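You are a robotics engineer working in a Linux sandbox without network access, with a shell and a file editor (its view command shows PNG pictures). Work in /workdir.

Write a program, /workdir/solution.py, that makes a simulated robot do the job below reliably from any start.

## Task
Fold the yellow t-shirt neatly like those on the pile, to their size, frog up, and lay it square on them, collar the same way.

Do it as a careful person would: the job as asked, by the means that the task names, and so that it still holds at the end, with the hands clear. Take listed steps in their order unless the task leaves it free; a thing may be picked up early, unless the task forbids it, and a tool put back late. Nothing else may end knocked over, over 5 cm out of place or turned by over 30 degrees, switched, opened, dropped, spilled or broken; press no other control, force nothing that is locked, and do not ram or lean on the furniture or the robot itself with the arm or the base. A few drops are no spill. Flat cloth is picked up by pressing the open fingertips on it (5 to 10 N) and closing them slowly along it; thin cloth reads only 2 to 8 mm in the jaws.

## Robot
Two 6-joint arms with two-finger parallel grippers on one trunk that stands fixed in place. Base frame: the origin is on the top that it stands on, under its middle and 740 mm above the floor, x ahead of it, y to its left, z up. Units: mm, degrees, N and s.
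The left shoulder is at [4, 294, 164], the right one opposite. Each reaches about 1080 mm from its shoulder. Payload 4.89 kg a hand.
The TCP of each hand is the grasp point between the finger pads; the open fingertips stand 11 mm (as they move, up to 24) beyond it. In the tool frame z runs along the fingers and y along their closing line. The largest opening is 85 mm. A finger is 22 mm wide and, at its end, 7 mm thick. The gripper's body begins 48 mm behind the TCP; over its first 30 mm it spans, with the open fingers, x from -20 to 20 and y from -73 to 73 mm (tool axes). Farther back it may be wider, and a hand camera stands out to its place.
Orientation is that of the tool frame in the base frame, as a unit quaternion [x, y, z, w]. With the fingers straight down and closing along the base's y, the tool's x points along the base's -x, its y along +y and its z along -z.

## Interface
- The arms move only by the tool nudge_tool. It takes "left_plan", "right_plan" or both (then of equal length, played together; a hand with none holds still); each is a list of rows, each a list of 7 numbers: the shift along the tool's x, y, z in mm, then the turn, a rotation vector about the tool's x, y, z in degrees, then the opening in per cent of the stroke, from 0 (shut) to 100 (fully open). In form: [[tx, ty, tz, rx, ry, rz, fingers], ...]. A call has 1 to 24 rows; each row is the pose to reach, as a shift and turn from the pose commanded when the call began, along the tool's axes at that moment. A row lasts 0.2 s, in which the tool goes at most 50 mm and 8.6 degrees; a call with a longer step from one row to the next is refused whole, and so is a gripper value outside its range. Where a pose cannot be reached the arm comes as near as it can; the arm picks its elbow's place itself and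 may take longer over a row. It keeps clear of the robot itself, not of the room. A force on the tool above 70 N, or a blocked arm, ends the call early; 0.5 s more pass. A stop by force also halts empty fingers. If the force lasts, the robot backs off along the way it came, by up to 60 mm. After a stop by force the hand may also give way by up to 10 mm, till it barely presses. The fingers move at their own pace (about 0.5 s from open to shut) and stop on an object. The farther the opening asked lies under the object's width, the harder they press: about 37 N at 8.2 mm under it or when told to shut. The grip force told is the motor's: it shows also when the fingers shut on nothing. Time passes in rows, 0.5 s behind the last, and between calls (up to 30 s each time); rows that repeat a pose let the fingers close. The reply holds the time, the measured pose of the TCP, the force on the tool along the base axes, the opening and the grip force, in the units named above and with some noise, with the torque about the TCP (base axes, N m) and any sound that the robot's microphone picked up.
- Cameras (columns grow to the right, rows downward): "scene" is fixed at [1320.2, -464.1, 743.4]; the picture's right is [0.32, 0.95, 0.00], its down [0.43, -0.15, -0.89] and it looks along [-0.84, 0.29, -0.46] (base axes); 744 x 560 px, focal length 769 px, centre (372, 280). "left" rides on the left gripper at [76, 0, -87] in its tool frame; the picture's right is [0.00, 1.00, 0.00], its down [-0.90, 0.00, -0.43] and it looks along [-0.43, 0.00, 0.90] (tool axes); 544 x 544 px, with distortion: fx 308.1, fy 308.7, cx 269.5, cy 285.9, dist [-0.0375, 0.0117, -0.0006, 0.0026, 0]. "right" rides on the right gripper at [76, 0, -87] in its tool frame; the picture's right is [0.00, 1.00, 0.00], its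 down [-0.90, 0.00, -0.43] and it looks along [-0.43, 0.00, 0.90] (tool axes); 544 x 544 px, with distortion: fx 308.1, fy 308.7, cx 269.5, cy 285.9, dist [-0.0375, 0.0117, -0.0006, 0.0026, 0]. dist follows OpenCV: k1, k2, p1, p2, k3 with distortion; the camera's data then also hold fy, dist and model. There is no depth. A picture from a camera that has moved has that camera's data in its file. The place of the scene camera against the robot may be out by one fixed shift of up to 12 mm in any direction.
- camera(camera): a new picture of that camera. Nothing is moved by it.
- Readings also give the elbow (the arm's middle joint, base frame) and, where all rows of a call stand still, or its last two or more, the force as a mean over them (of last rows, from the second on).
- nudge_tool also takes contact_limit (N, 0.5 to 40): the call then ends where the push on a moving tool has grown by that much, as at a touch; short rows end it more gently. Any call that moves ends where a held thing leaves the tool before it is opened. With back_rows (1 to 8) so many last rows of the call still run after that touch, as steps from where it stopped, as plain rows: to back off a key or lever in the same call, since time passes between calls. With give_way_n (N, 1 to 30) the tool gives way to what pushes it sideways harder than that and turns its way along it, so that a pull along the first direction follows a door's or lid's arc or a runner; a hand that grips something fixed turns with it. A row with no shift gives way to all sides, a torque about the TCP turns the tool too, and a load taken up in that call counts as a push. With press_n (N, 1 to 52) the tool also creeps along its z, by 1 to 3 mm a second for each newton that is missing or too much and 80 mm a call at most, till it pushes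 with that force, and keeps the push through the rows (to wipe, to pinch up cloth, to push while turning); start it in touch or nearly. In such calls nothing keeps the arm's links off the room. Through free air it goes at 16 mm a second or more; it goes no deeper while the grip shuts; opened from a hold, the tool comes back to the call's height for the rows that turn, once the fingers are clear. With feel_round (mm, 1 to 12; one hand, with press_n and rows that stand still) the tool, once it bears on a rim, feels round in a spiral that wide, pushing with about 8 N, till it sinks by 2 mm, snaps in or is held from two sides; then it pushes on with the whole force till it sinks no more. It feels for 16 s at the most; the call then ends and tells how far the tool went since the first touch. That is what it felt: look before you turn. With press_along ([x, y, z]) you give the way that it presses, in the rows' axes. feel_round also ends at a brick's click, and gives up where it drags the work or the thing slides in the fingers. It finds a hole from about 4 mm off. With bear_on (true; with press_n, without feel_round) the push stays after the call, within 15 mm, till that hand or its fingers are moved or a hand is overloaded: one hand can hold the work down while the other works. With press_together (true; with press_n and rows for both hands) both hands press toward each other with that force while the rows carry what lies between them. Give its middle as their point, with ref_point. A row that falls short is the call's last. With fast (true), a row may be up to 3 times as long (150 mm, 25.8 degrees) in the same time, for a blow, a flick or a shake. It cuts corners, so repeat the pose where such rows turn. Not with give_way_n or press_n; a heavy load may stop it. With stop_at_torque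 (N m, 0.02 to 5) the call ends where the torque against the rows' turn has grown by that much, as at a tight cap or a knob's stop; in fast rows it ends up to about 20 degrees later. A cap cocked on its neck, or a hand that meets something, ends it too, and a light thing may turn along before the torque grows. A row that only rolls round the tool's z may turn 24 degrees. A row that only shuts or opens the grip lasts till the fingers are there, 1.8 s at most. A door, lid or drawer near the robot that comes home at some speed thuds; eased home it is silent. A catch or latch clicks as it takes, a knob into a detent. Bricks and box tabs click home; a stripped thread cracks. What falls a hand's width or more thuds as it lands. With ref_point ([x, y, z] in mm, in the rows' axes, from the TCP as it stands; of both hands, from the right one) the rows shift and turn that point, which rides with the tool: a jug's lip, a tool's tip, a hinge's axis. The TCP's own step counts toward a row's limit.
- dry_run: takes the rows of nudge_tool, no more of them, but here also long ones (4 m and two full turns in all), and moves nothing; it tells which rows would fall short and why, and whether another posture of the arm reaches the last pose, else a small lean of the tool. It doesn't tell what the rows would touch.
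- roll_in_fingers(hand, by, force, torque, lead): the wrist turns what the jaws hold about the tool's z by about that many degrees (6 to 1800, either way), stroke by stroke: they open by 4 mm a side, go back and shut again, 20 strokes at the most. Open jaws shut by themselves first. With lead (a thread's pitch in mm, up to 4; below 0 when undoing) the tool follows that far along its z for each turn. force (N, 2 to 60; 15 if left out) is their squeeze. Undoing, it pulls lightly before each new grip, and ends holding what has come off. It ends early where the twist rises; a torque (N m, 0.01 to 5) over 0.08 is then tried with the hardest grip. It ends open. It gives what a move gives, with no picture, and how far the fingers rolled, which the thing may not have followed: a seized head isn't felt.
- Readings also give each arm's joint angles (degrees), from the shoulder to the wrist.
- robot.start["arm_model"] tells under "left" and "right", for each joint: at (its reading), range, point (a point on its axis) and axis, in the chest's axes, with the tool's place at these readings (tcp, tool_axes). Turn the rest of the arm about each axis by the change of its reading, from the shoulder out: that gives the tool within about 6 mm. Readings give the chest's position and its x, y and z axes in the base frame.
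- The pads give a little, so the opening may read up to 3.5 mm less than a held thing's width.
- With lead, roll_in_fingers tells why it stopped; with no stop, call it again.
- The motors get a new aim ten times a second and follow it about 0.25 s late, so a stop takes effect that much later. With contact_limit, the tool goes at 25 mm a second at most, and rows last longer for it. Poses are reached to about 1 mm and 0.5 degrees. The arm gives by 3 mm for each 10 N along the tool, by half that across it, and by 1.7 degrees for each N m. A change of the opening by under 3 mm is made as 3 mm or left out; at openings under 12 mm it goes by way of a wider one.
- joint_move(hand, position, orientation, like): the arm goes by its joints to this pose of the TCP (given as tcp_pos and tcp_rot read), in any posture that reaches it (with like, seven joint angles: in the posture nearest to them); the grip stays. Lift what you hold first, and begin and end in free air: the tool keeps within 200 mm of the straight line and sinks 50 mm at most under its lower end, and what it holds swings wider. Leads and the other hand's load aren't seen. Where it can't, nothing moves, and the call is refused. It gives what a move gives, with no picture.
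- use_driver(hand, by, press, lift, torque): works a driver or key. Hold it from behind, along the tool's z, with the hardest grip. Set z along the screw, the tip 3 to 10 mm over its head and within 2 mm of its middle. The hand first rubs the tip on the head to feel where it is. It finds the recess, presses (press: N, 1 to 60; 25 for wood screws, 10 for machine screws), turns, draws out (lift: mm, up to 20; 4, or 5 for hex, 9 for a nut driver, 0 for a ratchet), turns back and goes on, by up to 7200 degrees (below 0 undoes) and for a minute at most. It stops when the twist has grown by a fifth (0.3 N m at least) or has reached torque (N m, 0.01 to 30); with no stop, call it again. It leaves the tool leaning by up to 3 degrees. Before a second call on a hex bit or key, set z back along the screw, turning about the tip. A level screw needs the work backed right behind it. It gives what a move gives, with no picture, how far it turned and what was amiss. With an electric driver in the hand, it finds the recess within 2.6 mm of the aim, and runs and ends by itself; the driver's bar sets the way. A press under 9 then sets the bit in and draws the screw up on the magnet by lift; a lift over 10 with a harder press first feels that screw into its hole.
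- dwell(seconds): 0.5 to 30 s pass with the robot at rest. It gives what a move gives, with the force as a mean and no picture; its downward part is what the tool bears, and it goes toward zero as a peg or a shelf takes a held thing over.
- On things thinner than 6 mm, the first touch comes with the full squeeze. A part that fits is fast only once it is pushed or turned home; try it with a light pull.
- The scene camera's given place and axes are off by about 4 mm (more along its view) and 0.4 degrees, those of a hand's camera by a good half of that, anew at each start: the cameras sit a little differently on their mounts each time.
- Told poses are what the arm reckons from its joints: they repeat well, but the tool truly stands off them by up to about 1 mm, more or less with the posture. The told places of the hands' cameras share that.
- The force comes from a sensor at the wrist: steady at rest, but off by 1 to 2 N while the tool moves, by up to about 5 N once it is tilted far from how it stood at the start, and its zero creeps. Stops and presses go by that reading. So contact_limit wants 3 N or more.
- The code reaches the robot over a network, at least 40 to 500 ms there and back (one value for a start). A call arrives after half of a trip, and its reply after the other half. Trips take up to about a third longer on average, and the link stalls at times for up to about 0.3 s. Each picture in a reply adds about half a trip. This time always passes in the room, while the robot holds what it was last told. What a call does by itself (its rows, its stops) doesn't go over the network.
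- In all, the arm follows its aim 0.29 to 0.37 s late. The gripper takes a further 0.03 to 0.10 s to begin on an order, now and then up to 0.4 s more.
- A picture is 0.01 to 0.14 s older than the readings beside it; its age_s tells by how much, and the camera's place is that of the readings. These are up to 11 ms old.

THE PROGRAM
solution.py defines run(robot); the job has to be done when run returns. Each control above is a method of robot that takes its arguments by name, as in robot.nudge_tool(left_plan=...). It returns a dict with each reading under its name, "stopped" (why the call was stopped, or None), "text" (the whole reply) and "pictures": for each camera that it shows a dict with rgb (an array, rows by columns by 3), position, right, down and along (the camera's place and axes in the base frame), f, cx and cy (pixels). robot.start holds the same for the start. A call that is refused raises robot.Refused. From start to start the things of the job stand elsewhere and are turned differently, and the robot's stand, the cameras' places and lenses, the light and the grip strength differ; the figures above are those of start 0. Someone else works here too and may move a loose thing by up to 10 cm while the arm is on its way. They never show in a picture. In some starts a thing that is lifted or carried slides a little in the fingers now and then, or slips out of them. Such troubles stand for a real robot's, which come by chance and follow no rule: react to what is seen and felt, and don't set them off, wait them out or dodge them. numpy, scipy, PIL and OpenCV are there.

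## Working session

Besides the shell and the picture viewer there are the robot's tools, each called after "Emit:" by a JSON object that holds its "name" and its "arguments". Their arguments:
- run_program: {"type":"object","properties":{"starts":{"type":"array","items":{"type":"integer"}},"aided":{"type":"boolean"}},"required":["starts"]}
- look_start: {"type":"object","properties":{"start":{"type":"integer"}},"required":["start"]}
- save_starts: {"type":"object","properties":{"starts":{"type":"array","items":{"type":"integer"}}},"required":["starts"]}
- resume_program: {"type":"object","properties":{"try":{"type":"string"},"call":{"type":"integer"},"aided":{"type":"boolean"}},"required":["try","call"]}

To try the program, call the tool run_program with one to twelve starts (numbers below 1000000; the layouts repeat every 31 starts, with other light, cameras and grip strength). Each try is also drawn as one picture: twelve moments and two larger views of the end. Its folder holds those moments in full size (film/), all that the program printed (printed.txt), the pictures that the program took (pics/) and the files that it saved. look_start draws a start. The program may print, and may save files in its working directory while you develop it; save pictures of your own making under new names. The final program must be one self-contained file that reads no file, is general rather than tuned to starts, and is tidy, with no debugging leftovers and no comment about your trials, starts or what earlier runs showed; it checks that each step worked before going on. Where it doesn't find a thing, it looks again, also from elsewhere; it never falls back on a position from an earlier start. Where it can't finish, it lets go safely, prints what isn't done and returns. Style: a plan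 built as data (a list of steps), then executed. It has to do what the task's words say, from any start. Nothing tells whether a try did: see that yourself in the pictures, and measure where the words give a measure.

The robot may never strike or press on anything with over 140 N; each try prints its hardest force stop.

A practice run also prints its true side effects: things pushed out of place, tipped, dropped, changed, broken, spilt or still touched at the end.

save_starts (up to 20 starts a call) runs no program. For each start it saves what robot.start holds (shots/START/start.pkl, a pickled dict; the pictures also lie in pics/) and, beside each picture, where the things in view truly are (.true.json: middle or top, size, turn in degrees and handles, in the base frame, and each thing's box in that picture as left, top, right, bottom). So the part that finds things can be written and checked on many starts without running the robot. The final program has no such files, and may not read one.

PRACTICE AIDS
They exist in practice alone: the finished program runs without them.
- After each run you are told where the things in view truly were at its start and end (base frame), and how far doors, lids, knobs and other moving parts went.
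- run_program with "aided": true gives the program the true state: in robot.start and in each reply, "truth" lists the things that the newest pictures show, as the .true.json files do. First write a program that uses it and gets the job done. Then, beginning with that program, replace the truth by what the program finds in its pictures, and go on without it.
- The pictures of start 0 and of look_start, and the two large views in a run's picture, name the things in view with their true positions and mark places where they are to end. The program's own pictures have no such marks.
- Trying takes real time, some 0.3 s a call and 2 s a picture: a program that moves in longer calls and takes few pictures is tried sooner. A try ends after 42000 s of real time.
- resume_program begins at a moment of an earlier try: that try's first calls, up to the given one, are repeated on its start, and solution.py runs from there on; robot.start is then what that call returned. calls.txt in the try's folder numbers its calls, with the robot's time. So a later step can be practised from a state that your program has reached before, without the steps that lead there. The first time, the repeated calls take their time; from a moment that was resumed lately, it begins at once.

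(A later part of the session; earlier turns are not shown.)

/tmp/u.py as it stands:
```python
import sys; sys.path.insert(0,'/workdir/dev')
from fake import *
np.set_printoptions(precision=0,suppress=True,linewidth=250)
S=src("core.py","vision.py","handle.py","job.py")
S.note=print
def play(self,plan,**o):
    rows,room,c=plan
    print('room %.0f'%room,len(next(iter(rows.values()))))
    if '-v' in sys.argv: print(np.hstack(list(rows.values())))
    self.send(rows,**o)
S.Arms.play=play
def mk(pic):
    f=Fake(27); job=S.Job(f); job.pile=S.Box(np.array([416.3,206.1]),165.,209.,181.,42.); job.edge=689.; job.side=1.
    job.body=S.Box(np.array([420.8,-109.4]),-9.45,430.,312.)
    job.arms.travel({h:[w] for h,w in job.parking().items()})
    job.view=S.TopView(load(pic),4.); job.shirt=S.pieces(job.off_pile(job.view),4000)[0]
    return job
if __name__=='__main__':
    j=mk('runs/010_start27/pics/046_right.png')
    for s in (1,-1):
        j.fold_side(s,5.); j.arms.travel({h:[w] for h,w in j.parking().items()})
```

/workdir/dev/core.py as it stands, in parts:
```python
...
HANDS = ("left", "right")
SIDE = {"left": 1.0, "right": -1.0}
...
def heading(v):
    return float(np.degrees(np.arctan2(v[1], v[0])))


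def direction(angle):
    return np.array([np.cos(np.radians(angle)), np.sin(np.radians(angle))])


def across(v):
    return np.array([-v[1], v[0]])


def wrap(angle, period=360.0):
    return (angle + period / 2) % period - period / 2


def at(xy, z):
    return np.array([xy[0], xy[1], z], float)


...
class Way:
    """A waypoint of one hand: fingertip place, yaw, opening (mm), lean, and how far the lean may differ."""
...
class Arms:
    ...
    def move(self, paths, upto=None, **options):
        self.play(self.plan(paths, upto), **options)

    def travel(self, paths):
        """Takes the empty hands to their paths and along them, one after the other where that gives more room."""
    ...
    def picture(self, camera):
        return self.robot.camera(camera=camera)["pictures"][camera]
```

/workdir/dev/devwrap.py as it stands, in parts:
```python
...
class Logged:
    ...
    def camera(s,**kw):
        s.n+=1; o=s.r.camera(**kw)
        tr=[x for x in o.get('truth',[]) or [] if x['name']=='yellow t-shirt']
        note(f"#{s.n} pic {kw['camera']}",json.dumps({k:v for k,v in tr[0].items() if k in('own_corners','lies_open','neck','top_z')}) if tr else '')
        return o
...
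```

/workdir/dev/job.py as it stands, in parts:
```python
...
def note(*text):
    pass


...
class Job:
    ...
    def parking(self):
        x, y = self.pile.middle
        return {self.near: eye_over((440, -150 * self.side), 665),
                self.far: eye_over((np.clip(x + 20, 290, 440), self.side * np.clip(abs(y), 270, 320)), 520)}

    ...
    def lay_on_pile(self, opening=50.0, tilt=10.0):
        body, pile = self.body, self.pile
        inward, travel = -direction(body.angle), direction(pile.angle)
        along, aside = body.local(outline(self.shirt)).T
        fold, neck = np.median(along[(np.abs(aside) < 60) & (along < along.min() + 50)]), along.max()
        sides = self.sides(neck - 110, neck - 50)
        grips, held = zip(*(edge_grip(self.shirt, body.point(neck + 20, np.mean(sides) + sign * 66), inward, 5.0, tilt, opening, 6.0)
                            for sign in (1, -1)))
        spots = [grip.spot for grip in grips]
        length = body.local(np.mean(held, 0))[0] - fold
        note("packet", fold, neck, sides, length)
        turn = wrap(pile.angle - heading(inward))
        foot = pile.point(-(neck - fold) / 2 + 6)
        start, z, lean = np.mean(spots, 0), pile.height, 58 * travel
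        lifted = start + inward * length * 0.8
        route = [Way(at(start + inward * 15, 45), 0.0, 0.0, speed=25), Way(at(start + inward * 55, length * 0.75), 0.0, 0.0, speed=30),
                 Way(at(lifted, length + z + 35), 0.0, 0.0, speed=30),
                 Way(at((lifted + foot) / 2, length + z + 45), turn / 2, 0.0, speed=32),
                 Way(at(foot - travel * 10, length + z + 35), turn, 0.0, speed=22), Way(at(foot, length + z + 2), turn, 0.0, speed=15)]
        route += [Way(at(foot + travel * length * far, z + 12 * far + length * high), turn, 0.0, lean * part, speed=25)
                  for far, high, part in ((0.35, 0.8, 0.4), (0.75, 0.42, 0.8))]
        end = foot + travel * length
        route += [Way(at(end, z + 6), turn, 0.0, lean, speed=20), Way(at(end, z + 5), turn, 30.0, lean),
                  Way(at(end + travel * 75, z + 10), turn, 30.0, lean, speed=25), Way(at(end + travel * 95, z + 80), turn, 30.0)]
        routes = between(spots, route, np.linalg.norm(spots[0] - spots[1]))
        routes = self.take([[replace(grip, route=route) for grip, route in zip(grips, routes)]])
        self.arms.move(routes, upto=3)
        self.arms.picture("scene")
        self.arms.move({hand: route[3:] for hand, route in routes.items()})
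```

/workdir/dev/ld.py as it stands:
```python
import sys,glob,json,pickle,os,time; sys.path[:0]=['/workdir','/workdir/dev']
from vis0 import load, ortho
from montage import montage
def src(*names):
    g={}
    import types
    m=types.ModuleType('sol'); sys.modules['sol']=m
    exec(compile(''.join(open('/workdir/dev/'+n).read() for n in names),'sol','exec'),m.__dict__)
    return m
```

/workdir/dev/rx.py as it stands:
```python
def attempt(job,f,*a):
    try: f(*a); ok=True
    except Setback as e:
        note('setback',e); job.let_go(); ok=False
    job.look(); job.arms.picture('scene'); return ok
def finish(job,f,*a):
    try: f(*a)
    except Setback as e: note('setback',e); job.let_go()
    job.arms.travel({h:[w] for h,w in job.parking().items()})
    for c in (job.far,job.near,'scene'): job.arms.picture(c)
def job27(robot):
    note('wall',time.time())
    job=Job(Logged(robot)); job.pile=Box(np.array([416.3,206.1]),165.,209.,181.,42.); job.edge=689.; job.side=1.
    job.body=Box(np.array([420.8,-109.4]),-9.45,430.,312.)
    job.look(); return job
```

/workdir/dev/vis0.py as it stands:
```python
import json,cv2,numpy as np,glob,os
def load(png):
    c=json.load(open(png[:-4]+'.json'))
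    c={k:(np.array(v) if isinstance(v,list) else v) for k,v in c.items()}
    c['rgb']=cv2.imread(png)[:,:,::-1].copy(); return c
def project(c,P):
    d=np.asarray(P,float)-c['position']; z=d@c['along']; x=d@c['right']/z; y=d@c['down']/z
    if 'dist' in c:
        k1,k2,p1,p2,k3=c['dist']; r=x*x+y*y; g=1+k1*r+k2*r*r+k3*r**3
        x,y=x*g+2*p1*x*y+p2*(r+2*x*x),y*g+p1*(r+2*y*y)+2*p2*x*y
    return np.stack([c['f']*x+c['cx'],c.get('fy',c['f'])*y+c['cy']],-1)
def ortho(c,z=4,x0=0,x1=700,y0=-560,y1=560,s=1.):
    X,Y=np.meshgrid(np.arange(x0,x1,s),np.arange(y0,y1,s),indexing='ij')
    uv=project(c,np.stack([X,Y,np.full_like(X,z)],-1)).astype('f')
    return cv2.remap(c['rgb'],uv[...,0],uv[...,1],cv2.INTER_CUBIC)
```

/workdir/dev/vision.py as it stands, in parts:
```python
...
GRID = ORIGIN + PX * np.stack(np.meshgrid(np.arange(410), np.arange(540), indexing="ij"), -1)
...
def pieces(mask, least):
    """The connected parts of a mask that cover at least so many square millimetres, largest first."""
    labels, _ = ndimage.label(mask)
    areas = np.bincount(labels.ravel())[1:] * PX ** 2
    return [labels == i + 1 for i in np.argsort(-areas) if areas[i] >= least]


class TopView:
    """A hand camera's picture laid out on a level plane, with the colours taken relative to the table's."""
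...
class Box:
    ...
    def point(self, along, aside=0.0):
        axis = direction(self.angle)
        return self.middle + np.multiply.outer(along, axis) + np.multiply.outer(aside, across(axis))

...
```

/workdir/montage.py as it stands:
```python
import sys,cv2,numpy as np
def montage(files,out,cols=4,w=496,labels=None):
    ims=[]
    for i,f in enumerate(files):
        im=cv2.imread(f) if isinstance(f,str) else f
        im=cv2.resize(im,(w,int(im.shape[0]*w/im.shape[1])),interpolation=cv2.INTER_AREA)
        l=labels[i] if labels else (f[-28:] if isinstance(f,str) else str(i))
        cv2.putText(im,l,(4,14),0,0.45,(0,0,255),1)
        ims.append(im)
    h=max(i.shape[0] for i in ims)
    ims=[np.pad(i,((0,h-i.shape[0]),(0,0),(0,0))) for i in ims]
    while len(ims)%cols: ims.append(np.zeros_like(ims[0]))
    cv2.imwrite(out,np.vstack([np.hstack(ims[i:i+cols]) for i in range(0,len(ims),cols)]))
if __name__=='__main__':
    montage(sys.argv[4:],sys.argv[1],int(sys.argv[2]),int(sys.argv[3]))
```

Emit:
{"name": "resume_program", "arguments": {"try": "010_start27", "call": 35, "aided": true}}

```text
start 27: the program ran to its end; ended at 178 s after 35 calls; force stops 0; side effects: none; picture: runs/011_start27/film.png
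truly, at the start (base frame, mm): yellow t-shirt middle [417.0, -71.0, 26.0], its own corners (two of the hem, then the upper outer ends) [[401.0, -59.0, 1.0], [418.0, -124.0, 1.0], [429.0, -165.0, 5.0], [374.0, 19.0, 1.0]], the middle of its top edge [385.0, -181.0, 1.0], 24% lying open; folded yellow t-shirt middle [417.0, 209.0, 31.0], turned 77.0 degrees; folded yellow t-shirt middle [421.0, 219.0, 10.0], turned 74.0 degrees; empty portion cup middle [584.0, -584.0, 15.0], turned 90.0 degrees; empty portion cup middle [640.0, -610.0, 15.0], turned 90.0 degrees; empty portion cup middle [500.0, -616.0, 15.0], turned 90.0 degrees; sprinkle dish middle [370.0, -620.0, 23.0], turned 90.0 degrees; empty baking case middle [538.0, -706.0, 15.0], turned 90.0 degrees; empty baking case middle [630.0, -720.0, 15.0], turned 90.0 degrees
truly, at the end (base frame, mm): yellow t-shirt middle [432.0, 202.0, 55.0], its own corners (two of the hem, then the upper outer ends) [[337.0, 196.0, 60.0], [354.0, 258.0, 59.0], [446.0, 245.0, 61.0], [406.0, 203.0, 46.0]], the middle of its top edge [337.0, 231.0, 57.0], 25% lying open; folded yellow t-shirt middle [417.0, 209.0, 31.0], turned 77.0 degrees; folded yellow t-shirt middle [421.0, 219.0, 10.0], turned 74.0 degrees
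```

```bash
cd /workdir; R=runs/011_start27; cut -c1-170 $R/log.txt | grep -v pic; grep 'pic scene' $R/log.txt; P=$R/pics; ls $P/*.png | tr '\n' ' '; cat > dev/show.py <<'E'
# show.py run [x y half] : every look (shirt camera) zoomed, plus final views and scene crops
import sys; sys.path.insert(0,'/workdir/dev')
from ld import *
import numpy as np, cv2
S=src('core.py','vision.py')
d=sys.argv[1]; L=[g for g in sorted(glob.glob(d+'/pics/*.png'))]; skip=int(sys.argv[2]) if len(sys.argv)>2 else 0
hand=[g for g in L if 'scene' not in g]; top=[];lab=[]
looks=[g for g in hand[:-2] if load(g)['position'][2]>580][skip:]
px,py=(map(float,sys.argv[3:5]) if len(sys.argv)>4 else (416,206))
for g in looks:
    c=load(g); v=S.TopView(c,4.); m=[m for m in S.pieces(v.cloth,8000) if np.linalg.norm(S.GRID[m].mean(0)-[px,py])>120]
    if not m: continue
    p=S.GRID[m[0]]; x,y=(p.max(0)+p.min(0))/2; h=np.ptp(p,axis=0).max()/2+25
    top.append(ortho(c,x0=x-h,x1=x+h,y0=y-h,y1=y+h,s=h/240)[:,:,::-1].copy()); lab.append(os.path.basename(g))
for g in hand[-2:]:
    top.append(ortho(load(g),x0=px-170,x1=px+170,y0=py-170,y1=py+170,s=170/240)[:,:,::-1].copy()); lab.append(os.path.basename(g))
for g in [g for g in L if 'scene' in g]:
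    im=cv2.imread(g); hsv=cv2.cvtColor(im,cv2.COLOR_BGR2HSV); m=(hsv[...,0]>18)&(hsv[...,0]<35)&(hsv[...,1]>130); m[:170]=0
    r,c=np.nonzero(m); r,c=int(np.clip(np.median(r),190,370)),int(np.clip(np.median(c),190,554))
    top.append(im[r-190:r+190,c-190:c+190]); lab.append(os.path.basename(g))
montage(top,'/workdir/view/a.png',4,480,lab)
E
python3 dev/show.py $R 1
```

```text
wall 1798445492.6539712
#1 t=90.5 (+1.5) real=4 rows=1  
      left tip [488.1 270.2 397.8] yaw 0 lean [12.3 -0.1] F [-0.3, -0.7, 0.1] w 85.2 gf 0.1
      right tip [ 490.8 -149.9  543.1] yaw -0 lean [12.1 -0.2] F [-0.4, -0.3, -0.2] w 85.2 gf 0.1
STEP side 1
take 1 room 19 {'left': (array([239.2,  46. ]), -9), 'right': (array([557.1,  39.7]), -9)}
#4 t=96.2 (+5.7) real=22 rows=13  
      left tip [237.5  46.4   7.5] yaw -9 lean [0.8 4.6] F [-0.5, 0.4, 0.5] w 32.5 gf 0.1
      right tip [557.6  39.7   7. ] yaw -10 lean [1.1 5. ] F [-0.1, 0.1, 0.3] w 31.6 gf 0.1
#5 t=98.9 (+2.7) real=76 rows=4 {'press_n': 7.0} 
      left tip [238.3  45.3   2.5] yaw -9 lean [0.7 4.9] F [0.7, 0.3, 6.7] w 3.7 gf 7.3
      right tip [558.3  38.9   2.4] yaw -10 lean [0.8 4.9] F [1.0, 0.5, 9.3] w 4.0 gf 41.6
#6 t=102.8 (+3.9) real=126 rows=14  
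      left tip [223.  -47.3  84.7] yaw -10 lean [  0.1 -18. ] F [0.1, 0.6, 0.9] w 24.5 gf 0.0
      right tip [ 528.3 -124.8   89.6] yaw -10 lean [ -9.3 -26.9] F [0.3, 0.8, -1.3] w 23.6 gf 0.0
#7 t=106.5 (+3.7) real=12 rows=12  
      left tip [489.6 270.6 398.9] yaw 0 lean [12.  0.] F [-0.5, -0.2, -0.1] w 84.9 gf 0.0
      right tip [ 491.5 -150.2  543.2] yaw -0 lean [11.8 -0.3] F [0.0, -0.1, -1.1] w 85.2 gf 0.2
profile 1 [ 1.9 15.7 19.  18.3 12.4  8.1  5.8  7.7  7.1]
STEP side -1
take 1 room 13 {'right': (array([ 199.5, -207.9]), -9), 'left': (array([ 494.3, -330. ]), -9)}
#11 t=113.9 (+7.4) real=23 rows=17  
      left tip [ 494.2 -330.     5.6] yaw -9 lean [-0.4 -5. ] F [-0.1, 0.3, 0.5] w 32.5 gf 0.1
      right tip [ 198.4 -205.6    9.3] yaw -10 lean [14.  -7.5] F [-0.1, 0.5, -0.9] w 31.9 gf 0.0
#12 t=116.3 (+2.4) real=56 rows=4 {'press_n': 7.0} 
      left tip [ 494.6 -329.6    3.4] yaw -9 lean [-0.9 -5. ] F [0.5, 0.0, 7.9] w 3.1 gf 33.5
      right tip [ 197.7 -204.8    4.6] yaw -10 lean [13.7 -7.6] F [-1.6, -1.4, 4.5] w 3.1 gf 41.5
#13 t=120.6 (+4.3) real=94 rows=15  
      left tip [532.8 -93.9  95. ] yaw -9 lean [ 9.2 26.7] F [-0.5, -0.5, -1.0] w 23.6 gf 0.1
      right tip [218.2 -94.8  89.2] yaw -10 lean [ 9.4 26.8] F [0.3, 0.5, -0.6] w 23.9 gf 0.1
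#14 t=124.3 (+3.7) real=10 rows=12  
      left tip [489.2 269.6 398.7] yaw 0 lean [12.1 -0.1] F [-0.4, -0.5, 0.0] w 85.2 gf 0.0
      right tip [ 492.2 -151.7  542.1] yaw -0 lean [12. -0.] F [-0.3, 0.4, -1.0] w 84.9 gf 0.0
profile -1 [-5.4 -0.1  1.6  0.9 -1.  -3.  -2.  -2.  -2.3]
STEP half
hem sides (np.float64(84.96988865136147), np.float64(-83.37459974386493))
take 1 room 9 {'left': (array([233.6, -11.4]), -99), 'right': (array([ 218.2, -140.9]), 81)}
#18 t=131.7 (+7.4) real=14 rows=15  
      left tip [451.3 228.3 352.3] yaw -15 lean [ 9.8 -0.1] F [-0.4, -0.1, 0.3] w 77.5 gf 0.0
      right tip [ 217.7 -138.6   70.7] yaw 80 lean [3.4 9.9] F [0.0, -0.5, 0.3] w 32.5 gf 0.0
#19 t=135.5 (+3.8) real=16 rows=14  
      left tip [232.6 -10.7  12.4] yaw -99 lean [-3.  10.6] F [0.3, 0.5, 0.0] w 31.9 gf 0.0
      right tip [ 218.1 -140.8   11.6] yaw 80 lean [-6. -4.] F [-0.9, -0.1, -0.4] w 32.5 gf 0.1
#20 t=138.0 (+2.5) real=68 rows=4 {'press_n': 7.0} 
      left tip [234.  -12.5   4.7] yaw -100 lean [-3.4 10.8] F [0.9, 0.5, 4.8] w 2.5 gf 42.3
      right tip [ 219.2 -140.1    4.3] yaw 80 lean [-5.6 -4.2] F [-0.7, -0.4, 9.5] w 4.7 gf 9.4
#21 t=143.3 (+5.3) real=137 rows=20  
      left tip [618.  -74.5  95.9] yaw -99 lean [18.3 -0. ] F [-0.5, -0.6, -0.4] w 24.5 gf 0.0
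      right tip [ 589.2 -205.8  100. ] yaw 80 lean [ 18.  -18.2] F [0.0, 0.2, -2.0] w 24.5 gf 0.1
#22 t=147.2 (+3.9) real=11 rows=14  
      left tip [488.5 269.8 398.1] yaw 0 lean [12.2  0.1] F [-0.5, -0.6, 0.0] w 84.9 gf 0.0
      right tip [ 492.  -149.7  543.4] yaw -0 lean [12.2 -0. ] F [0.0, 0.8, -0.8] w 84.9 gf 0.1
STEP pile
packet -26.985382126321 207.4289356555175 (np.float64(95.91546390541593), np.float64(-88.54026629777212)) 160.4143177818384
take 1 room 11 {'left': (array([590. , -66.9]), -99), 'right': (array([ 572.3, -197.8]), 81)}
#26 t=154.7 (+7.5) real=28 rows=16  
      left tip [590.2 -67.   10.4] yaw -99 lean [10.1 -2. ] F [-0.2, 0.0, 0.7] w 49.9 gf 0.2
      right tip [ 572.1 -198.3   14.2] yaw 80 lean [  6.7 -21.3] F [-0.5, 0.3, -1.0] w 49.9 gf 0.1
#27 t=157.2 (+2.5) real=89 rows=4 {'press_n': 7.0} 
      left tip [588.8 -67.1   5.8] yaw -99 lean [10.  -1.6] F [-3.0, -0.2, 18.8] w 6.8 gf 36.2
      right tip [ 571.6 -193.5    8.1] yaw 80 lean [  7.  -21.7] F [-4.8, -0.5, 19.9] w 8.1 gf 22.8
#28 t=160.8 (+3.6) real=133 rows=11  
      left tip [464.  -46.3 234.3] yaw -99 lean [ 0.3 -0. ] F [-0.3, -1.2, -0.1] w 5.9 gf 32.1
      right tip [ 445.5 -177.3  238.4] yaw 80 lean [ -0.  -18.4] F [0.3, 1.6, -2.3] w 7.1 gf 18.0
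#30 t=166.3 (+5.5) real=183 rows=18  
      left tip [500.5 249.8 185.4] yaw -107 lean [-18.8   5. ] F [0.2, -0.2, 0.2] w 5.9 gf 31.5
      right tip [468.5 121.5 186.6] yaw 73 lean [-19.1 -13. ] F [0.9, 0.6, -0.4] w 6.8 gf 18.3
#31 t=170.9 (+4.6) real=183 rows=17  
      left tip [295.7 311.2 126.7] yaw -107 lean [-8.8 -9.4] F [0.1, 0.7, 0.3] w 30.1 gf 0.1
      right tip [262.3 184.4 138.1] yaw 73 lean [-36.3 -17.8] F [0.5, -0.9, -0.4] w 30.1 gf 0.1
#32 t=175.2 (+4.3) real=13 rows=15  
      left tip [489.8 269.9 397.4] yaw 0 lean [12.1 -0.2] F [-0.4, -0.7, -0.1] w 85.2 gf 0.0
      right tip [ 489.3 -151.5  540.6] yaw -0 lean [ 3.3 -0. ] F [-0.1, 0.7, -0.1] w 85.2 gf 0.0
wall 1798446848.9648538
#10 pic scene {"top_z": 31.0, "own_corners": [[188.0, -231.0, 2.0], [231.0, -12.0, 15.0], [523.0, -70.0, 9.0], [496.0, -355.0, 11.0]], "lies_open": 0.75, "neck": [626.0, -136.0, 2.0]}
#17 pic scene {"top_z": 32.0, "own_corners": [[214.0, -108.0, 21.0], [226.0, -21.0, 16.0], [520.0, -69.0, 9.0], [522.0, -122.0, 32.0]], "lies_open": 0.53, "neck": [622.0, -138.0, 2.0]}
#25 pic scene {"top_z": 39.0, "own_corners": [[582.0, -165.0, 14.0], [588.0, -102.0, 13.0], [516.0, -68.0, 9.0], [519.0, -120.0, 31.0]], "lies_open": 0.29, "neck": [618.0, -137.0, 2.0]}
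#29 pic scene {"top_z": 261.0, "own_corners": [[454.0, -149.0, 258.0], [467.0, -79.0, 251.0], [461.0, -62.0, 166.0], [433.0, -107.0, 184.0]], "lies_open": 0.07, "neck": [477.0, -114.0, 233.0]}
#35 pic scene {"top_z": 88.0, "own_corners": [[337.0, 196.0, 60.0], [354.0, 258.0, 59.0], [446.0, 245.0, 61.0], [406.0, 203.0, 46.0]], "lies_open": 0.25, "neck": [337.0, 231.0, 57.0]}
runs/011_start27/pics/049_scene.png runs/011_start27/pics/051_left.png runs/011_start27/pics/052_right.png runs/011_start27/pics/059_left.png runs/011_start27/pics/060_right.png runs/011_start27/pics/061_scene.png runs/011_start27/pics/068_left.png runs/011_start27/pics/069_right.png runs/011_start27/pics/070_scene.png runs/011_start27/pics/078_left.png runs/011_start27/pics/079_right.png runs/011_start27/pics/080_scene.png runs/011_start27/pics/085_scene.png runs/011_start27/pics/090_left.png runs/011_start27/pics/091_right.png runs/011_start27/pics/092_scene.png 
```

View /workdir/view/a.png

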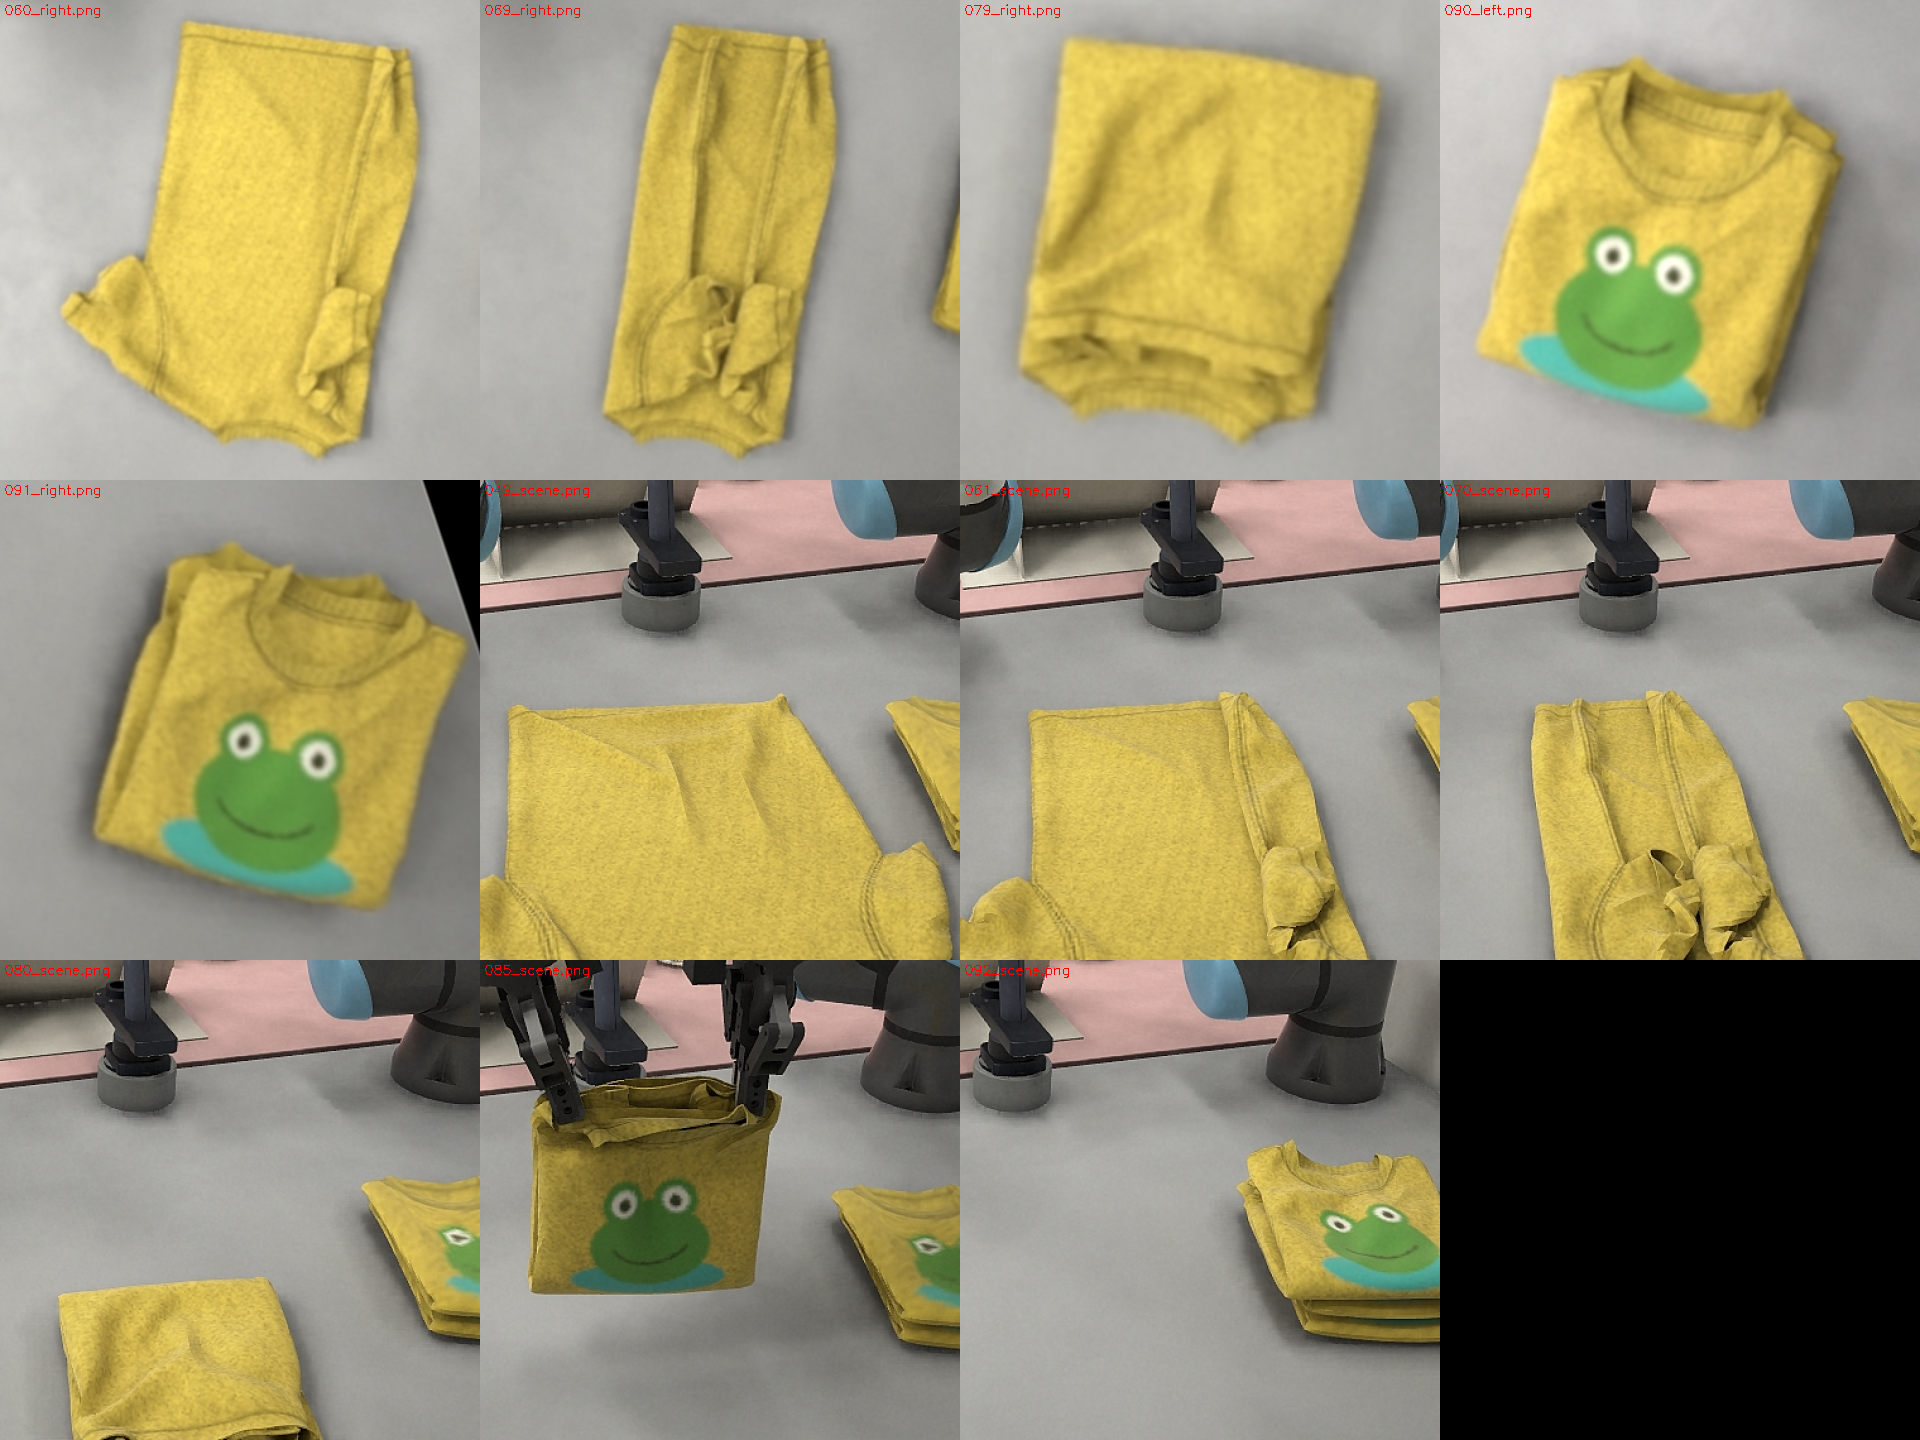

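```bash
cd /workdir && ls runs/011_start27/film; python3 - <<'E'
import cv2,numpy as np,glob
P='runs/011_start27/'
a=cv2.imread(P+'pics/092_scene.png')[250:470,520:744]
b=cv2.imread(P+'pics/090_left.png'); c=cv2.imread(P+'pics/091_right.png')
F=sorted(glob.glob(P+'film/*.png')); print(F)
ims=[a]+[cv2.imread(f)[230:450,500:724] for f in F[-3:]]+[b[120:360,120:360],c[120:340,324:544]]
ims=[cv2.resize(i,(620,620),interpolation=cv2.INTER_CUBIC) for i in ims]
cv2.imwrite('view/a.png',np.vstack([np.hstack(ims[:3]),np.hstack(ims[3:])]))
E
cat shots/27/pics/*scene.true.json | python3 -c "
import json,sys
for t in json.load(sys.stdin)['things']:
    if 'shirt' in t['name']: print(t)"
```

```text
00_55s.png
01_67s.png
02_74s.png
03_89s.png
04_103s.png
05_116s.png
06_124s.png
07_136s.png
08_149s.png
09_161s.png
10_171s.png
11_178s.png
['runs/011_start27/film/00_55s.png', 'runs/011_start27/film/01_67s.png', 'runs/011_start27/film/02_74s.png', 'runs/011_start27/film/03_89s.png', 'runs/011_start27/film/04_103s.png', 'runs/011_start27/film/05_116s.png', 'runs/011_start27/film/06_124s.png', 'runs/011_start27/film/07_136s.png', 'runs/011_start27/film/08_149s.png', 'runs/011_start27/film/09_161s.png', 'runs/011_start27/film/10_171s.png', 'runs/011_start27/film/11_178s.png']
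{'name': 'yellow t-shirt', 'centre': [417.0, -71.0, 26.0], 'corners': [[353.0, -166.0, 8.0], [514.0, -136.0, 5.0], [499.0, -13.0, 31.0], [347.0, 45.0, 8.0]], 'top_z': 73.0, 'own_corners': [[401.0, -59.0, 1.0], [418.0, -124.0, 1.0], [429.0, -165.0, 5.0], [374.0, 19.0, 1.0]], 'lies_open': 0.24, 'neck': [385.0, -181.0, 1.0], 'box': [334, 387, 552, 530]}
{'name': 'folded yellow t-shirt', 'centre': [417.0, 209.0, 31.0], 'size': [189.0, 229.0, 21.0], 'yaw': 77.0, 'tilt': 0, 'foot_top_z': [21.0, 42.0], 'box': [583, 350, 744, 464]}
{'name': 'folded yellow t-shirt', 'centre': [421.0, 219.0, 10.0], 'size': [189.0, 229.0, 21.0], 'yaw': 74.0, 'tilt': 0, 'foot_top_z': [-2.0, 22.0], 'box': [588, 371, 744, 482]}
```

View /workdir/view/a.png

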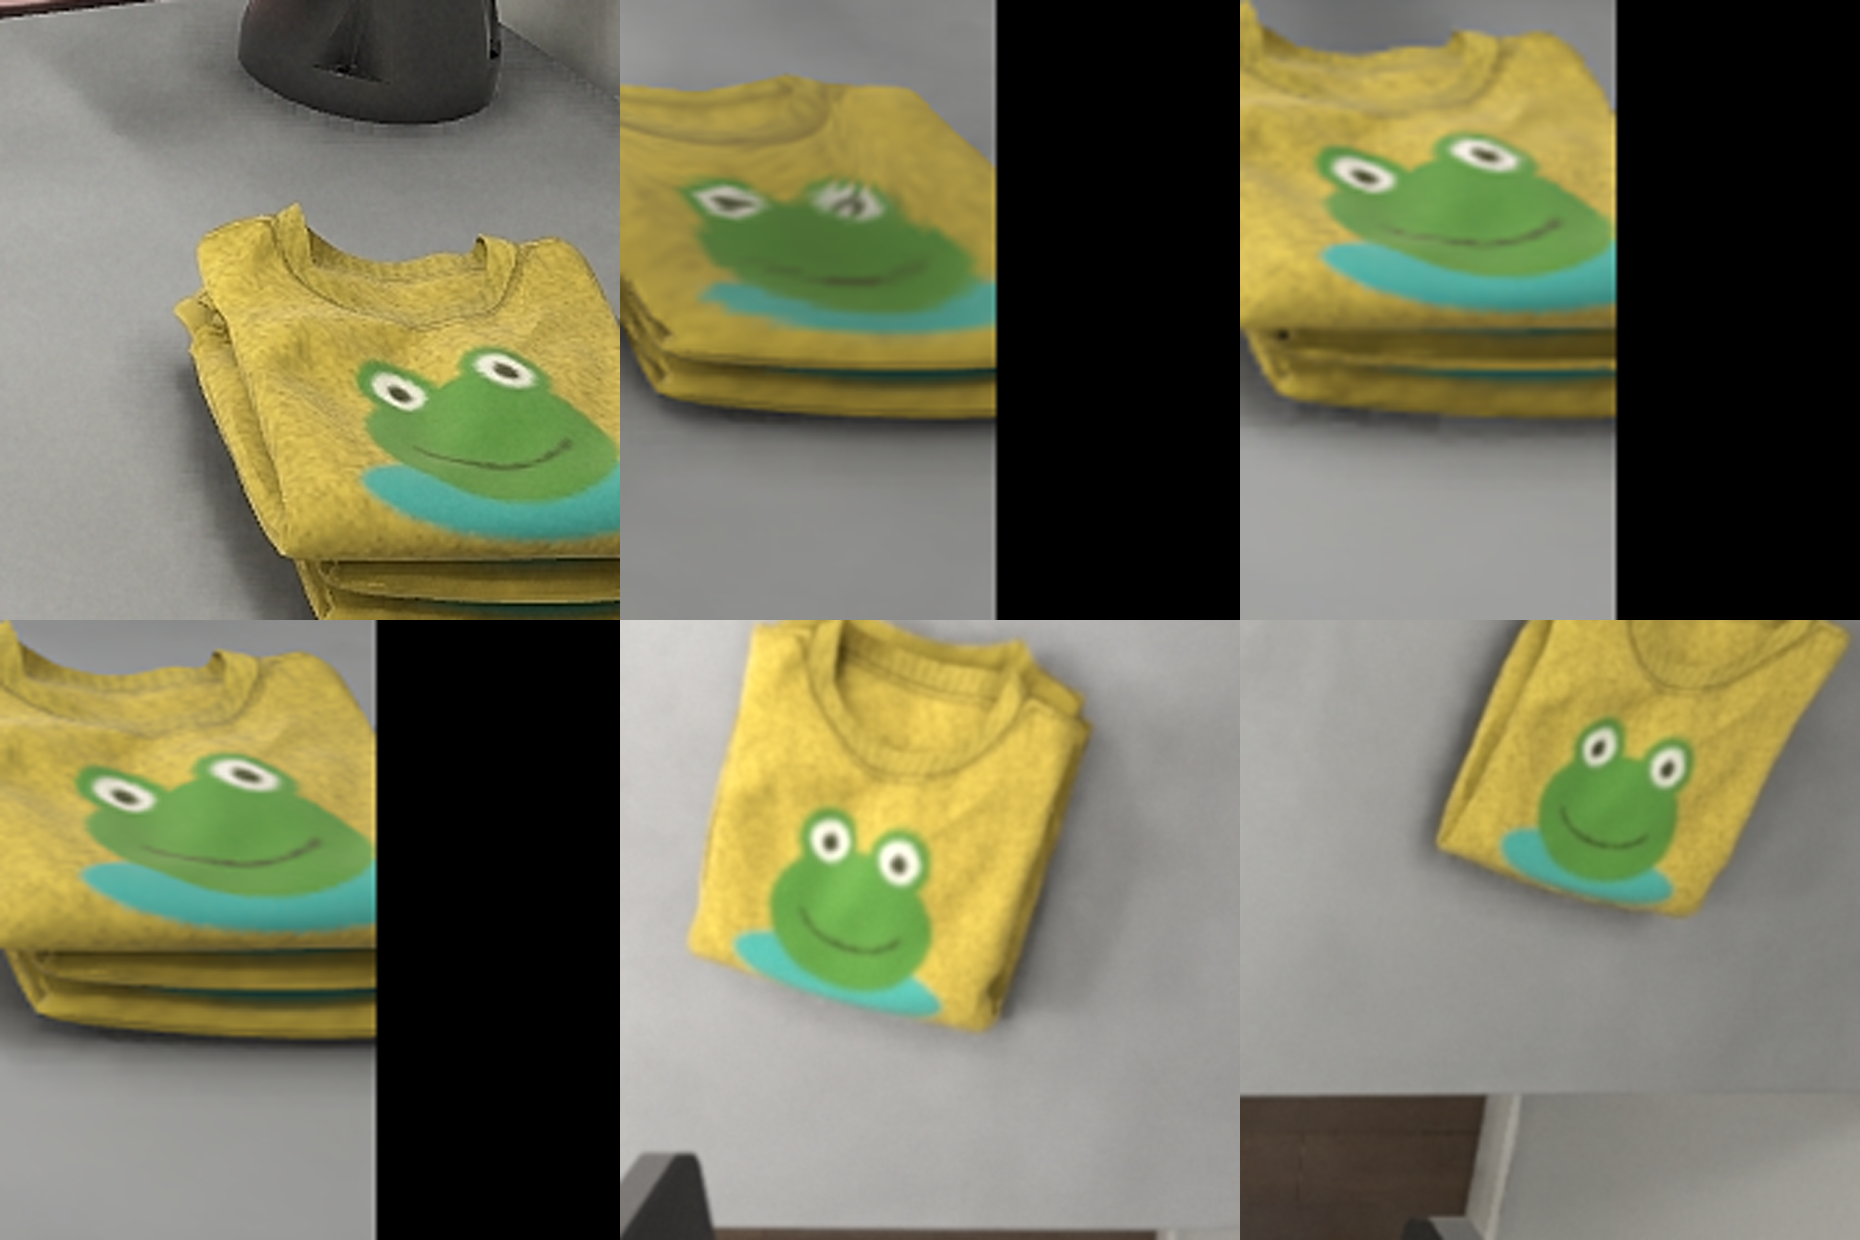

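```bash
cd /workdir && sed -i "s/if k in('own_corners','lies_open','neck','top_z')/if k in('own_corners','lies_open','neck','top_z','centre','corners')/" dev/devwrap.py && sed -n 56,62p runs/011_start27/calls.txt && cat >> dev/rx.py <<'E'
def inspect(job,tag):
    note('INSPECT',tag)
    p=job.pile; a=across(direction(p.angle)); a=a*np.sign(a[1]*job.side)
    w=Way(at(p.point(40.)-a*150,100),wrap(heading(a)),85.,-a*42,slack=9)
    park=job.parking()
    job.arms.travel({job.near:[w],job.far:[park[job.far]]})
    for c in (job.far,job.near): job.arms.picture(c)
def touch(job,along,aside,z,stroke,opening=0.):
    p=job.pile; t=direction(p.angle)
    yaw=wrap(p.angle-90)
    paths={}
    for sign in (1,-1):
        s=p.point(along,sign*aside); hand=HANDS[int(s[1]<p.point(along)[1])]
        y=wrap(p.angle-90,180); y=y if abs(wrap(y+90*SIDE[hand]))<90 else wrap(y+180)
        paths[hand]=[Way(at(s,130),y,opening),Way(at(s,p.height+z),y,opening,speed=15),Way(at(s+t*stroke,p.height+z),y,opening,speed=10),Way(at(s+t*stroke,130),y,opening,speed=25)]
    job.arms.travel({h:w[:1] for h,w in paths.items()})
    job.arms.move({h:w[1:3] for h,w in paths.items()})
    job.arms.move({h:w[3:] for h,w in paths.items()})
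E
sed -i 's/foot = pile.point(-(neck - fold) \/ 2 + 6)/foot = pile.point(-(neck - fold) \/ 2 + 18)/' dev/job.py
cat > dev/r3.py <<'E'
def run(robot):
    job=job27(robot)
    note('STEP pile'); job.lay_on_pile()
    inspect(job,'laid')
    touch(job,85,62,14,0); inspect(job,'patted')
    touch(job,70,66,13,20); inspect(job,'stroked')
    note('wall',time.time())
E
cat > /tmp/v.py <<'E'
exec(open('/tmp/u.py').read().split("if __name__")[0].replace('"job.py")','"job.py","rx.py")'))
j=mk('runs/011_start27/pics/079_right.png'); j.lay_on_pile(); S.inspect(j,''); S.touch(j,85,62,14,0); S.inspect(j,''); S.touch(j,70,66,13,20)
E
python3 /tmp/v.py;  ./mk.sh core.py vision.py handle.py job.py devwrap.py rx.py r3.py
```

```text
56 143.3 s nudge_tool
57 147.2 s nudge_tool
58 147.7 s camera
59 148.5 s camera
60 149.2 s camera
61 154.7 s nudge_tool
62 157.2 s nudge_tool
room 13 9
packet -26.985382126321 207.75730934865524 (np.float64(95.91677208317925), np.float64(-88.54026629777212)) 160.24269147497614
take 1 room 11 {'left': (array([590., -67.]), -99), 'right': (array([ 572., -198.]), 81)}
room 18 16
room 11 10
room 11 35
INSPECT 
room 37 15
room 10 15
room 10 6
room 10 3
INSPECT 
room 63 15
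room 13 15
room 13 9
room 13 4
```

Emit:
{"name": "resume_program", "arguments": {"try": "011_start27", "call": 60, "aided": true}}

```text
start 27: the program ran to its end; ended at 207 s after 24 calls; force stops 0; side effects: none; picture: runs/012_start27/film.png
truly, at the start (base frame, mm): yellow t-shirt middle [417.0, -71.0, 26.0], its own corners (two of the hem, then the upper outer ends) [[401.0, -59.0, 1.0], [418.0, -124.0, 1.0], [429.0, -165.0, 5.0], [374.0, 19.0, 1.0]], the middle of its top edge [385.0, -181.0, 1.0], 24% lying open; folded yellow t-shirt middle [417.0, 209.0, 31.0], turned 77.0 degrees; folded yellow t-shirt middle [421.0, 219.0, 10.0], turned 74.0 degrees; empty portion cup middle [584.0, -584.0, 15.0], turned 90.0 degrees; empty portion cup middle [640.0, -610.0, 15.0], turned 90.0 degrees; empty portion cup middle [500.0, -616.0, 15.0], turned 90.0 degrees; sprinkle dish middle [370.0, -620.0, 23.0], turned 90.0 degrees; empty baking case middle [538.0, -706.0, 15.0], turned 90.0 degrees; empty baking case middle [630.0, -720.0, 15.0], turned 90.0 degrees
truly, at the end (base frame, mm): yellow t-shirt middle [421.0, 203.0, 55.0], its own corners (two of the hem, then the upper outer ends) [[331.0, 193.0, 63.0], [346.0, 260.0, 67.0], [436.0, 245.0, 62.0], [404.0, 219.0, 46.0]], the middle of its top edge [332.0, 234.0, 63.0], 26% lying open; folded yellow t-shirt middle [417.0, 209.0, 31.0], turned 77.0 degrees; folded yellow t-shirt middle [421.0, 219.0, 10.0], turned 74.0 degrees
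```

```bash
cd /workdir; R=runs/012_start27; cut -c1-330 $R/log.txt | grep -v 'pic right'; P=$R/pics; python3 - <<'E'
import cv2,numpy as np,glob
F=sorted(glob.glob('runs/012_start27/pics/*.png'))[-6:]; print(F)
ims=[cv2.imread(f) for f in F]
ims=[cv2.resize(i[100:380,110:390] if k%2==0 else i[0:440,50:490],(640,640),interpolation=cv2.INTER_CUBIC) for k,i in enumerate(ims)]
cv2.imwrite('view/a.png',np.vstack([np.hstack(ims[::2]),np.hstack(ims[1::2])]))
E
```

```text
wall 1798447829.3133411
#1 t=150.7 (+1.5) real=4 rows=1  
      left tip [487.6 269.6 397.7] yaw 0 lean [11.7 -0.2] F [-0.1, -0.5, 0.2] w 84.9 gf 0.1
      right tip [ 491.8 -150.6  543.1] yaw 0 lean [11.8  0.1] F [-0.2, 0.2, -1.4] w 84.9 gf 0.1
#2 pic left {"centre": [499.0, -117.0, 13.0], "corners": [[389.0, -198.0, 20.0], [592.0, -226.0, 13.0], [622.0, -53.0, 8.0], [416.0, -10.0, 14.0]], "top_z": 39.0, "own_corners": [[582.0, -165.0, 14.0], [588.0, -102.0, 13.0], [516.0, -68.0, 9.0], [519.0, -120.0, 31.0]], "lies_open": 0.29, "neck": [618.0, -137.0, 2.0]}
STEP pile
packet -26.33910016215209 207.75730934865524 (np.float64(95.59101474556817), np.float64(-88.54549900882539)) 160.5964095108073
take 1 room 13 {'left': (array([591.3, -67.3]), -99), 'right': (array([ 572.6, -198. ]), 81)}
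#4 t=157.5 (+6.8) real=26 rows=16  
      left tip [592.7 -65.8  11.1] yaw -100 lean [ 9.6 -1.5] F [-0.2, 0.1, 0.7] w 49.9 gf 0.0
      right tip [ 575.3 -197.9   15.5] yaw 80 lean [  6.3 -21.4] F [-1.1, 0.2, -0.3] w 49.9 gf 0.0
#5 t=160.1 (+2.6) real=84 rows=4 {'press_n': 7.0} 
      left tip [591.8 -66.6   5.5] yaw -100 lean [ 9.6 -1.5] F [-1.4, -1.0, 16.0] w 8.4 gf 20.4
      right tip [ 574.6 -194.3    8.8] yaw 81 lean [  6.4 -21.6] F [-3.0, 0.9, 14.5] w 7.8 gf 39.9
#6 t=163.4 (+3.3) real=133 rows=11  
      left tip [463.5 -45.9 234.2] yaw -100 lean [-0.2 -0.1] F [0.1, -0.5, 0.0] w 7.1 gf 14.4
      right tip [ 444.4 -178.2  238. ] yaw 81 lean [ -0.4 -18. ] F [-0.6, 1.0, -1.6] w 6.5 gf 35.2
#7 pic scene {"centre": [444.0, -111.0, 160.0], "corners": [[404.0, -204.0, 84.0], [447.0, -208.0, 235.0], [471.0, -26.0, 248.0], [428.0, -21.0, 69.0]], "top_z": 260.0, "own_corners": [[451.0, -150.0, 257.0], [461.0, -81.0, 251.0], [457.0, -63.0, 165.0], [427.0, -105.0, 184.0]], "lies_open": 0.09, "neck": [477.0, -117.0, 233.0]}
#8 t=168.9 (+5.5) real=180 rows=18  
      left tip [490.  253.6 184.6] yaw -107 lean [-12.7   4.7] F [0.3, 0.3, 0.1] w 7.1 gf 14.6
      right tip [455.1 126.3 186.9] yaw 74 lean [-19.2 -13.4] F [-0.1, 0.1, 0.3] w 6.5 gf 34.6
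#9 t=173.5 (+4.6) real=184 rows=17  
      left tip [284.3 315.2 123.2] yaw -107 lean [0. 9.] F [0.0, 0.2, -0.2] w 30.1 gf 0.1
      right tip [250.  186.5 129.5] yaw 74 lean [-18.4  -9.1] F [-0.7, 0.1, -0.8] w 30.4 gf 0.0
INSPECT laid
#10 t=177.6 (+4.1) real=13 rows=15  
      left tip [487.9 268.5 399.6] yaw 0 lean [11.8 -0.2] F [-0.1, -0.2, 0.1] w 85.2 gf 0.1
      right tip [336.8  73.8 108.4] yaw 74 lean [-12.3 -31.4] F [-0.7, 0.4, -0.9] w 85.2 gf 0.0
#11 pic left {"centre": [422.0, 203.0, 56.0], "corners": [[316.0, 143.0, 79.0], [483.0, 86.0, 45.0], [530.0, 267.0, 49.0], [341.0, 301.0, 50.0]], "top_z": 93.0, "own_corners": [[332.0, 193.0, 67.0], [353.0, 261.0, 80.0], [436.0, 244.0, 63.0], [404.0, 219.0, 46.0]], "lies_open": 0.25, "neck": [338.0, 233.0, 73.0]}
#13 t=183.2 (+5.6) real=14 rows=15  
      left tip [354.8 291.2 129.3] yaw -106 lean [-0.2 -0.3] F [0.1, 0.3, 0.4] w 0.0 gf 33.6
      right tip [317.4 171.4 134.1] yaw 74 lean [ -9.1 -18. ] F [0.4, -0.4, -1.2] w 0.0 gf 31.0
#14 t=185.5 (+2.3) real=39 rows=6  
      left tip [353.5 289.5  56.4] yaw -106 lean [-0.3 -0.4] F [0.3, 0.5, 1.0] w 0.0 gf 33.8
      right tip [318.6 171.1  59.8] yaw 74 lean [ -9.1 -18. ] F [-0.2, 0.5, -0.4] w 0.0 gf 30.5
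#15 t=187.2 (+1.7) real=55 rows=3  
      left tip [353.2 290.2 129.7] yaw -106 lean [-0.3 -0.4] F [-0.4, 0.2, 0.2] w 0.0 gf 33.8
      right tip [318.  170.  134.8] yaw 74 lean [ -9.1 -18. ] F [-0.8, -0.1, -1.8] w 0.0 gf 30.7
INSPECT patted
#16 t=191.3 (+4.1) real=24 rows=15  
      left tip [487.7 269.2 398. ] yaw 0 lean [11.8 -0.3] F [-0.2, -0.2, -0.1] w 85.2 gf 0.0
      right tip [336.9  74.  107.3] yaw 74 lean [-12.3 -40.1] F [-0.3, 0.9, -1.3] w 85.2 gf 0.1
#17 pic left {"centre": [421.0, 203.0, 56.0], "corners": [[315.0, 141.0, 75.0], [483.0, 86.0, 44.0], [530.0, 267.0, 49.0], [339.0, 300.0, 52.0]], "top_z": 82.0, "own_corners": [[333.0, 193.0, 65.0], [349.0, 262.0, 68.0], [436.0, 244.0, 63.0], [404.0, 219.0, 46.0]], "lies_open": 0.26, "neck": [337.0, 233.0, 65.0]}
#19 t=196.9 (+5.6) real=14 rows=15  
      left tip [370.3 290.  129.7] yaw -106 lean [-0.3 -0.2] F [0.0, 0.0, 0.7] w 0.0 gf 30.3
      right tip [331.4 162.9 133.9] yaw 74 lean [ -0.3 -17.9] F [0.1, 0.3, -1.8] w 0.0 gf 33.4
#20 t=199.8 (+2.9) real=56 rows=9  
      left tip [350.2 295.5  54.9] yaw -106 lean [-0.4 -0.2] F [0.3, 0.2, 0.5] w 0.0 gf 29.7
      right tip [312.1 168.3  58.6] yaw 74 lean [ -0.3 -17.9] F [-0.5, 0.2, -1.1] w 0.0 gf 33.9
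#21 t=201.6 (+1.8) real=50 rows=4  
      left tip [349.3 294.6 130.4] yaw -106 lean [-0.4 -0.2] F [0.4, 0.1, 0.2] w 0.0 gf 29.3
      right tip [312.1 167.8 134.1] yaw 74 lean [ -0.3 -17.9] F [-0.9, 0.3, -1.5] w 0.0 gf 33.6
INSPECT stroked
#22 t=205.7 (+4.1) real=13 rows=15  
      left tip [488.  269.8 397.6] yaw 0 lean [11.8 -0.3] F [-0.6, -0.1, -0.1] w 85.2 gf 0.1
      right tip [336.9  73.6 108.1] yaw 74 lean [-12.  -40.2] F [0.0, 0.4, -1.3] w 85.2 gf 0.0
#23 pic left {"centre": [421.0, 203.0, 55.0], "corners": [[312.0, 140.0, 59.0], [483.0, 86.0, 45.0], [530.0, 267.0, 49.0], [335.0, 298.0, 47.0]], "top_z": 76.0, "own_corners": [[331.0, 193.0, 63.0], [346.0, 260.0, 67.0], [436.0, 245.0, 62.0], [404.0, 219.0, 46.0]], "lies_open": 0.26, "neck": [332.0, 234.0, 63.0]}
wall 1798448760.1586704
['runs/012_start27/pics/096_left.png', 'runs/012_start27/pics/097_right.png', 'runs/012_start27/pics/103_left.png', 'runs/012_start27/pics/104_right.png', 'runs/012_start27/pics/110_left.png', 'runs/012_start27/pics/111_right.png']
```

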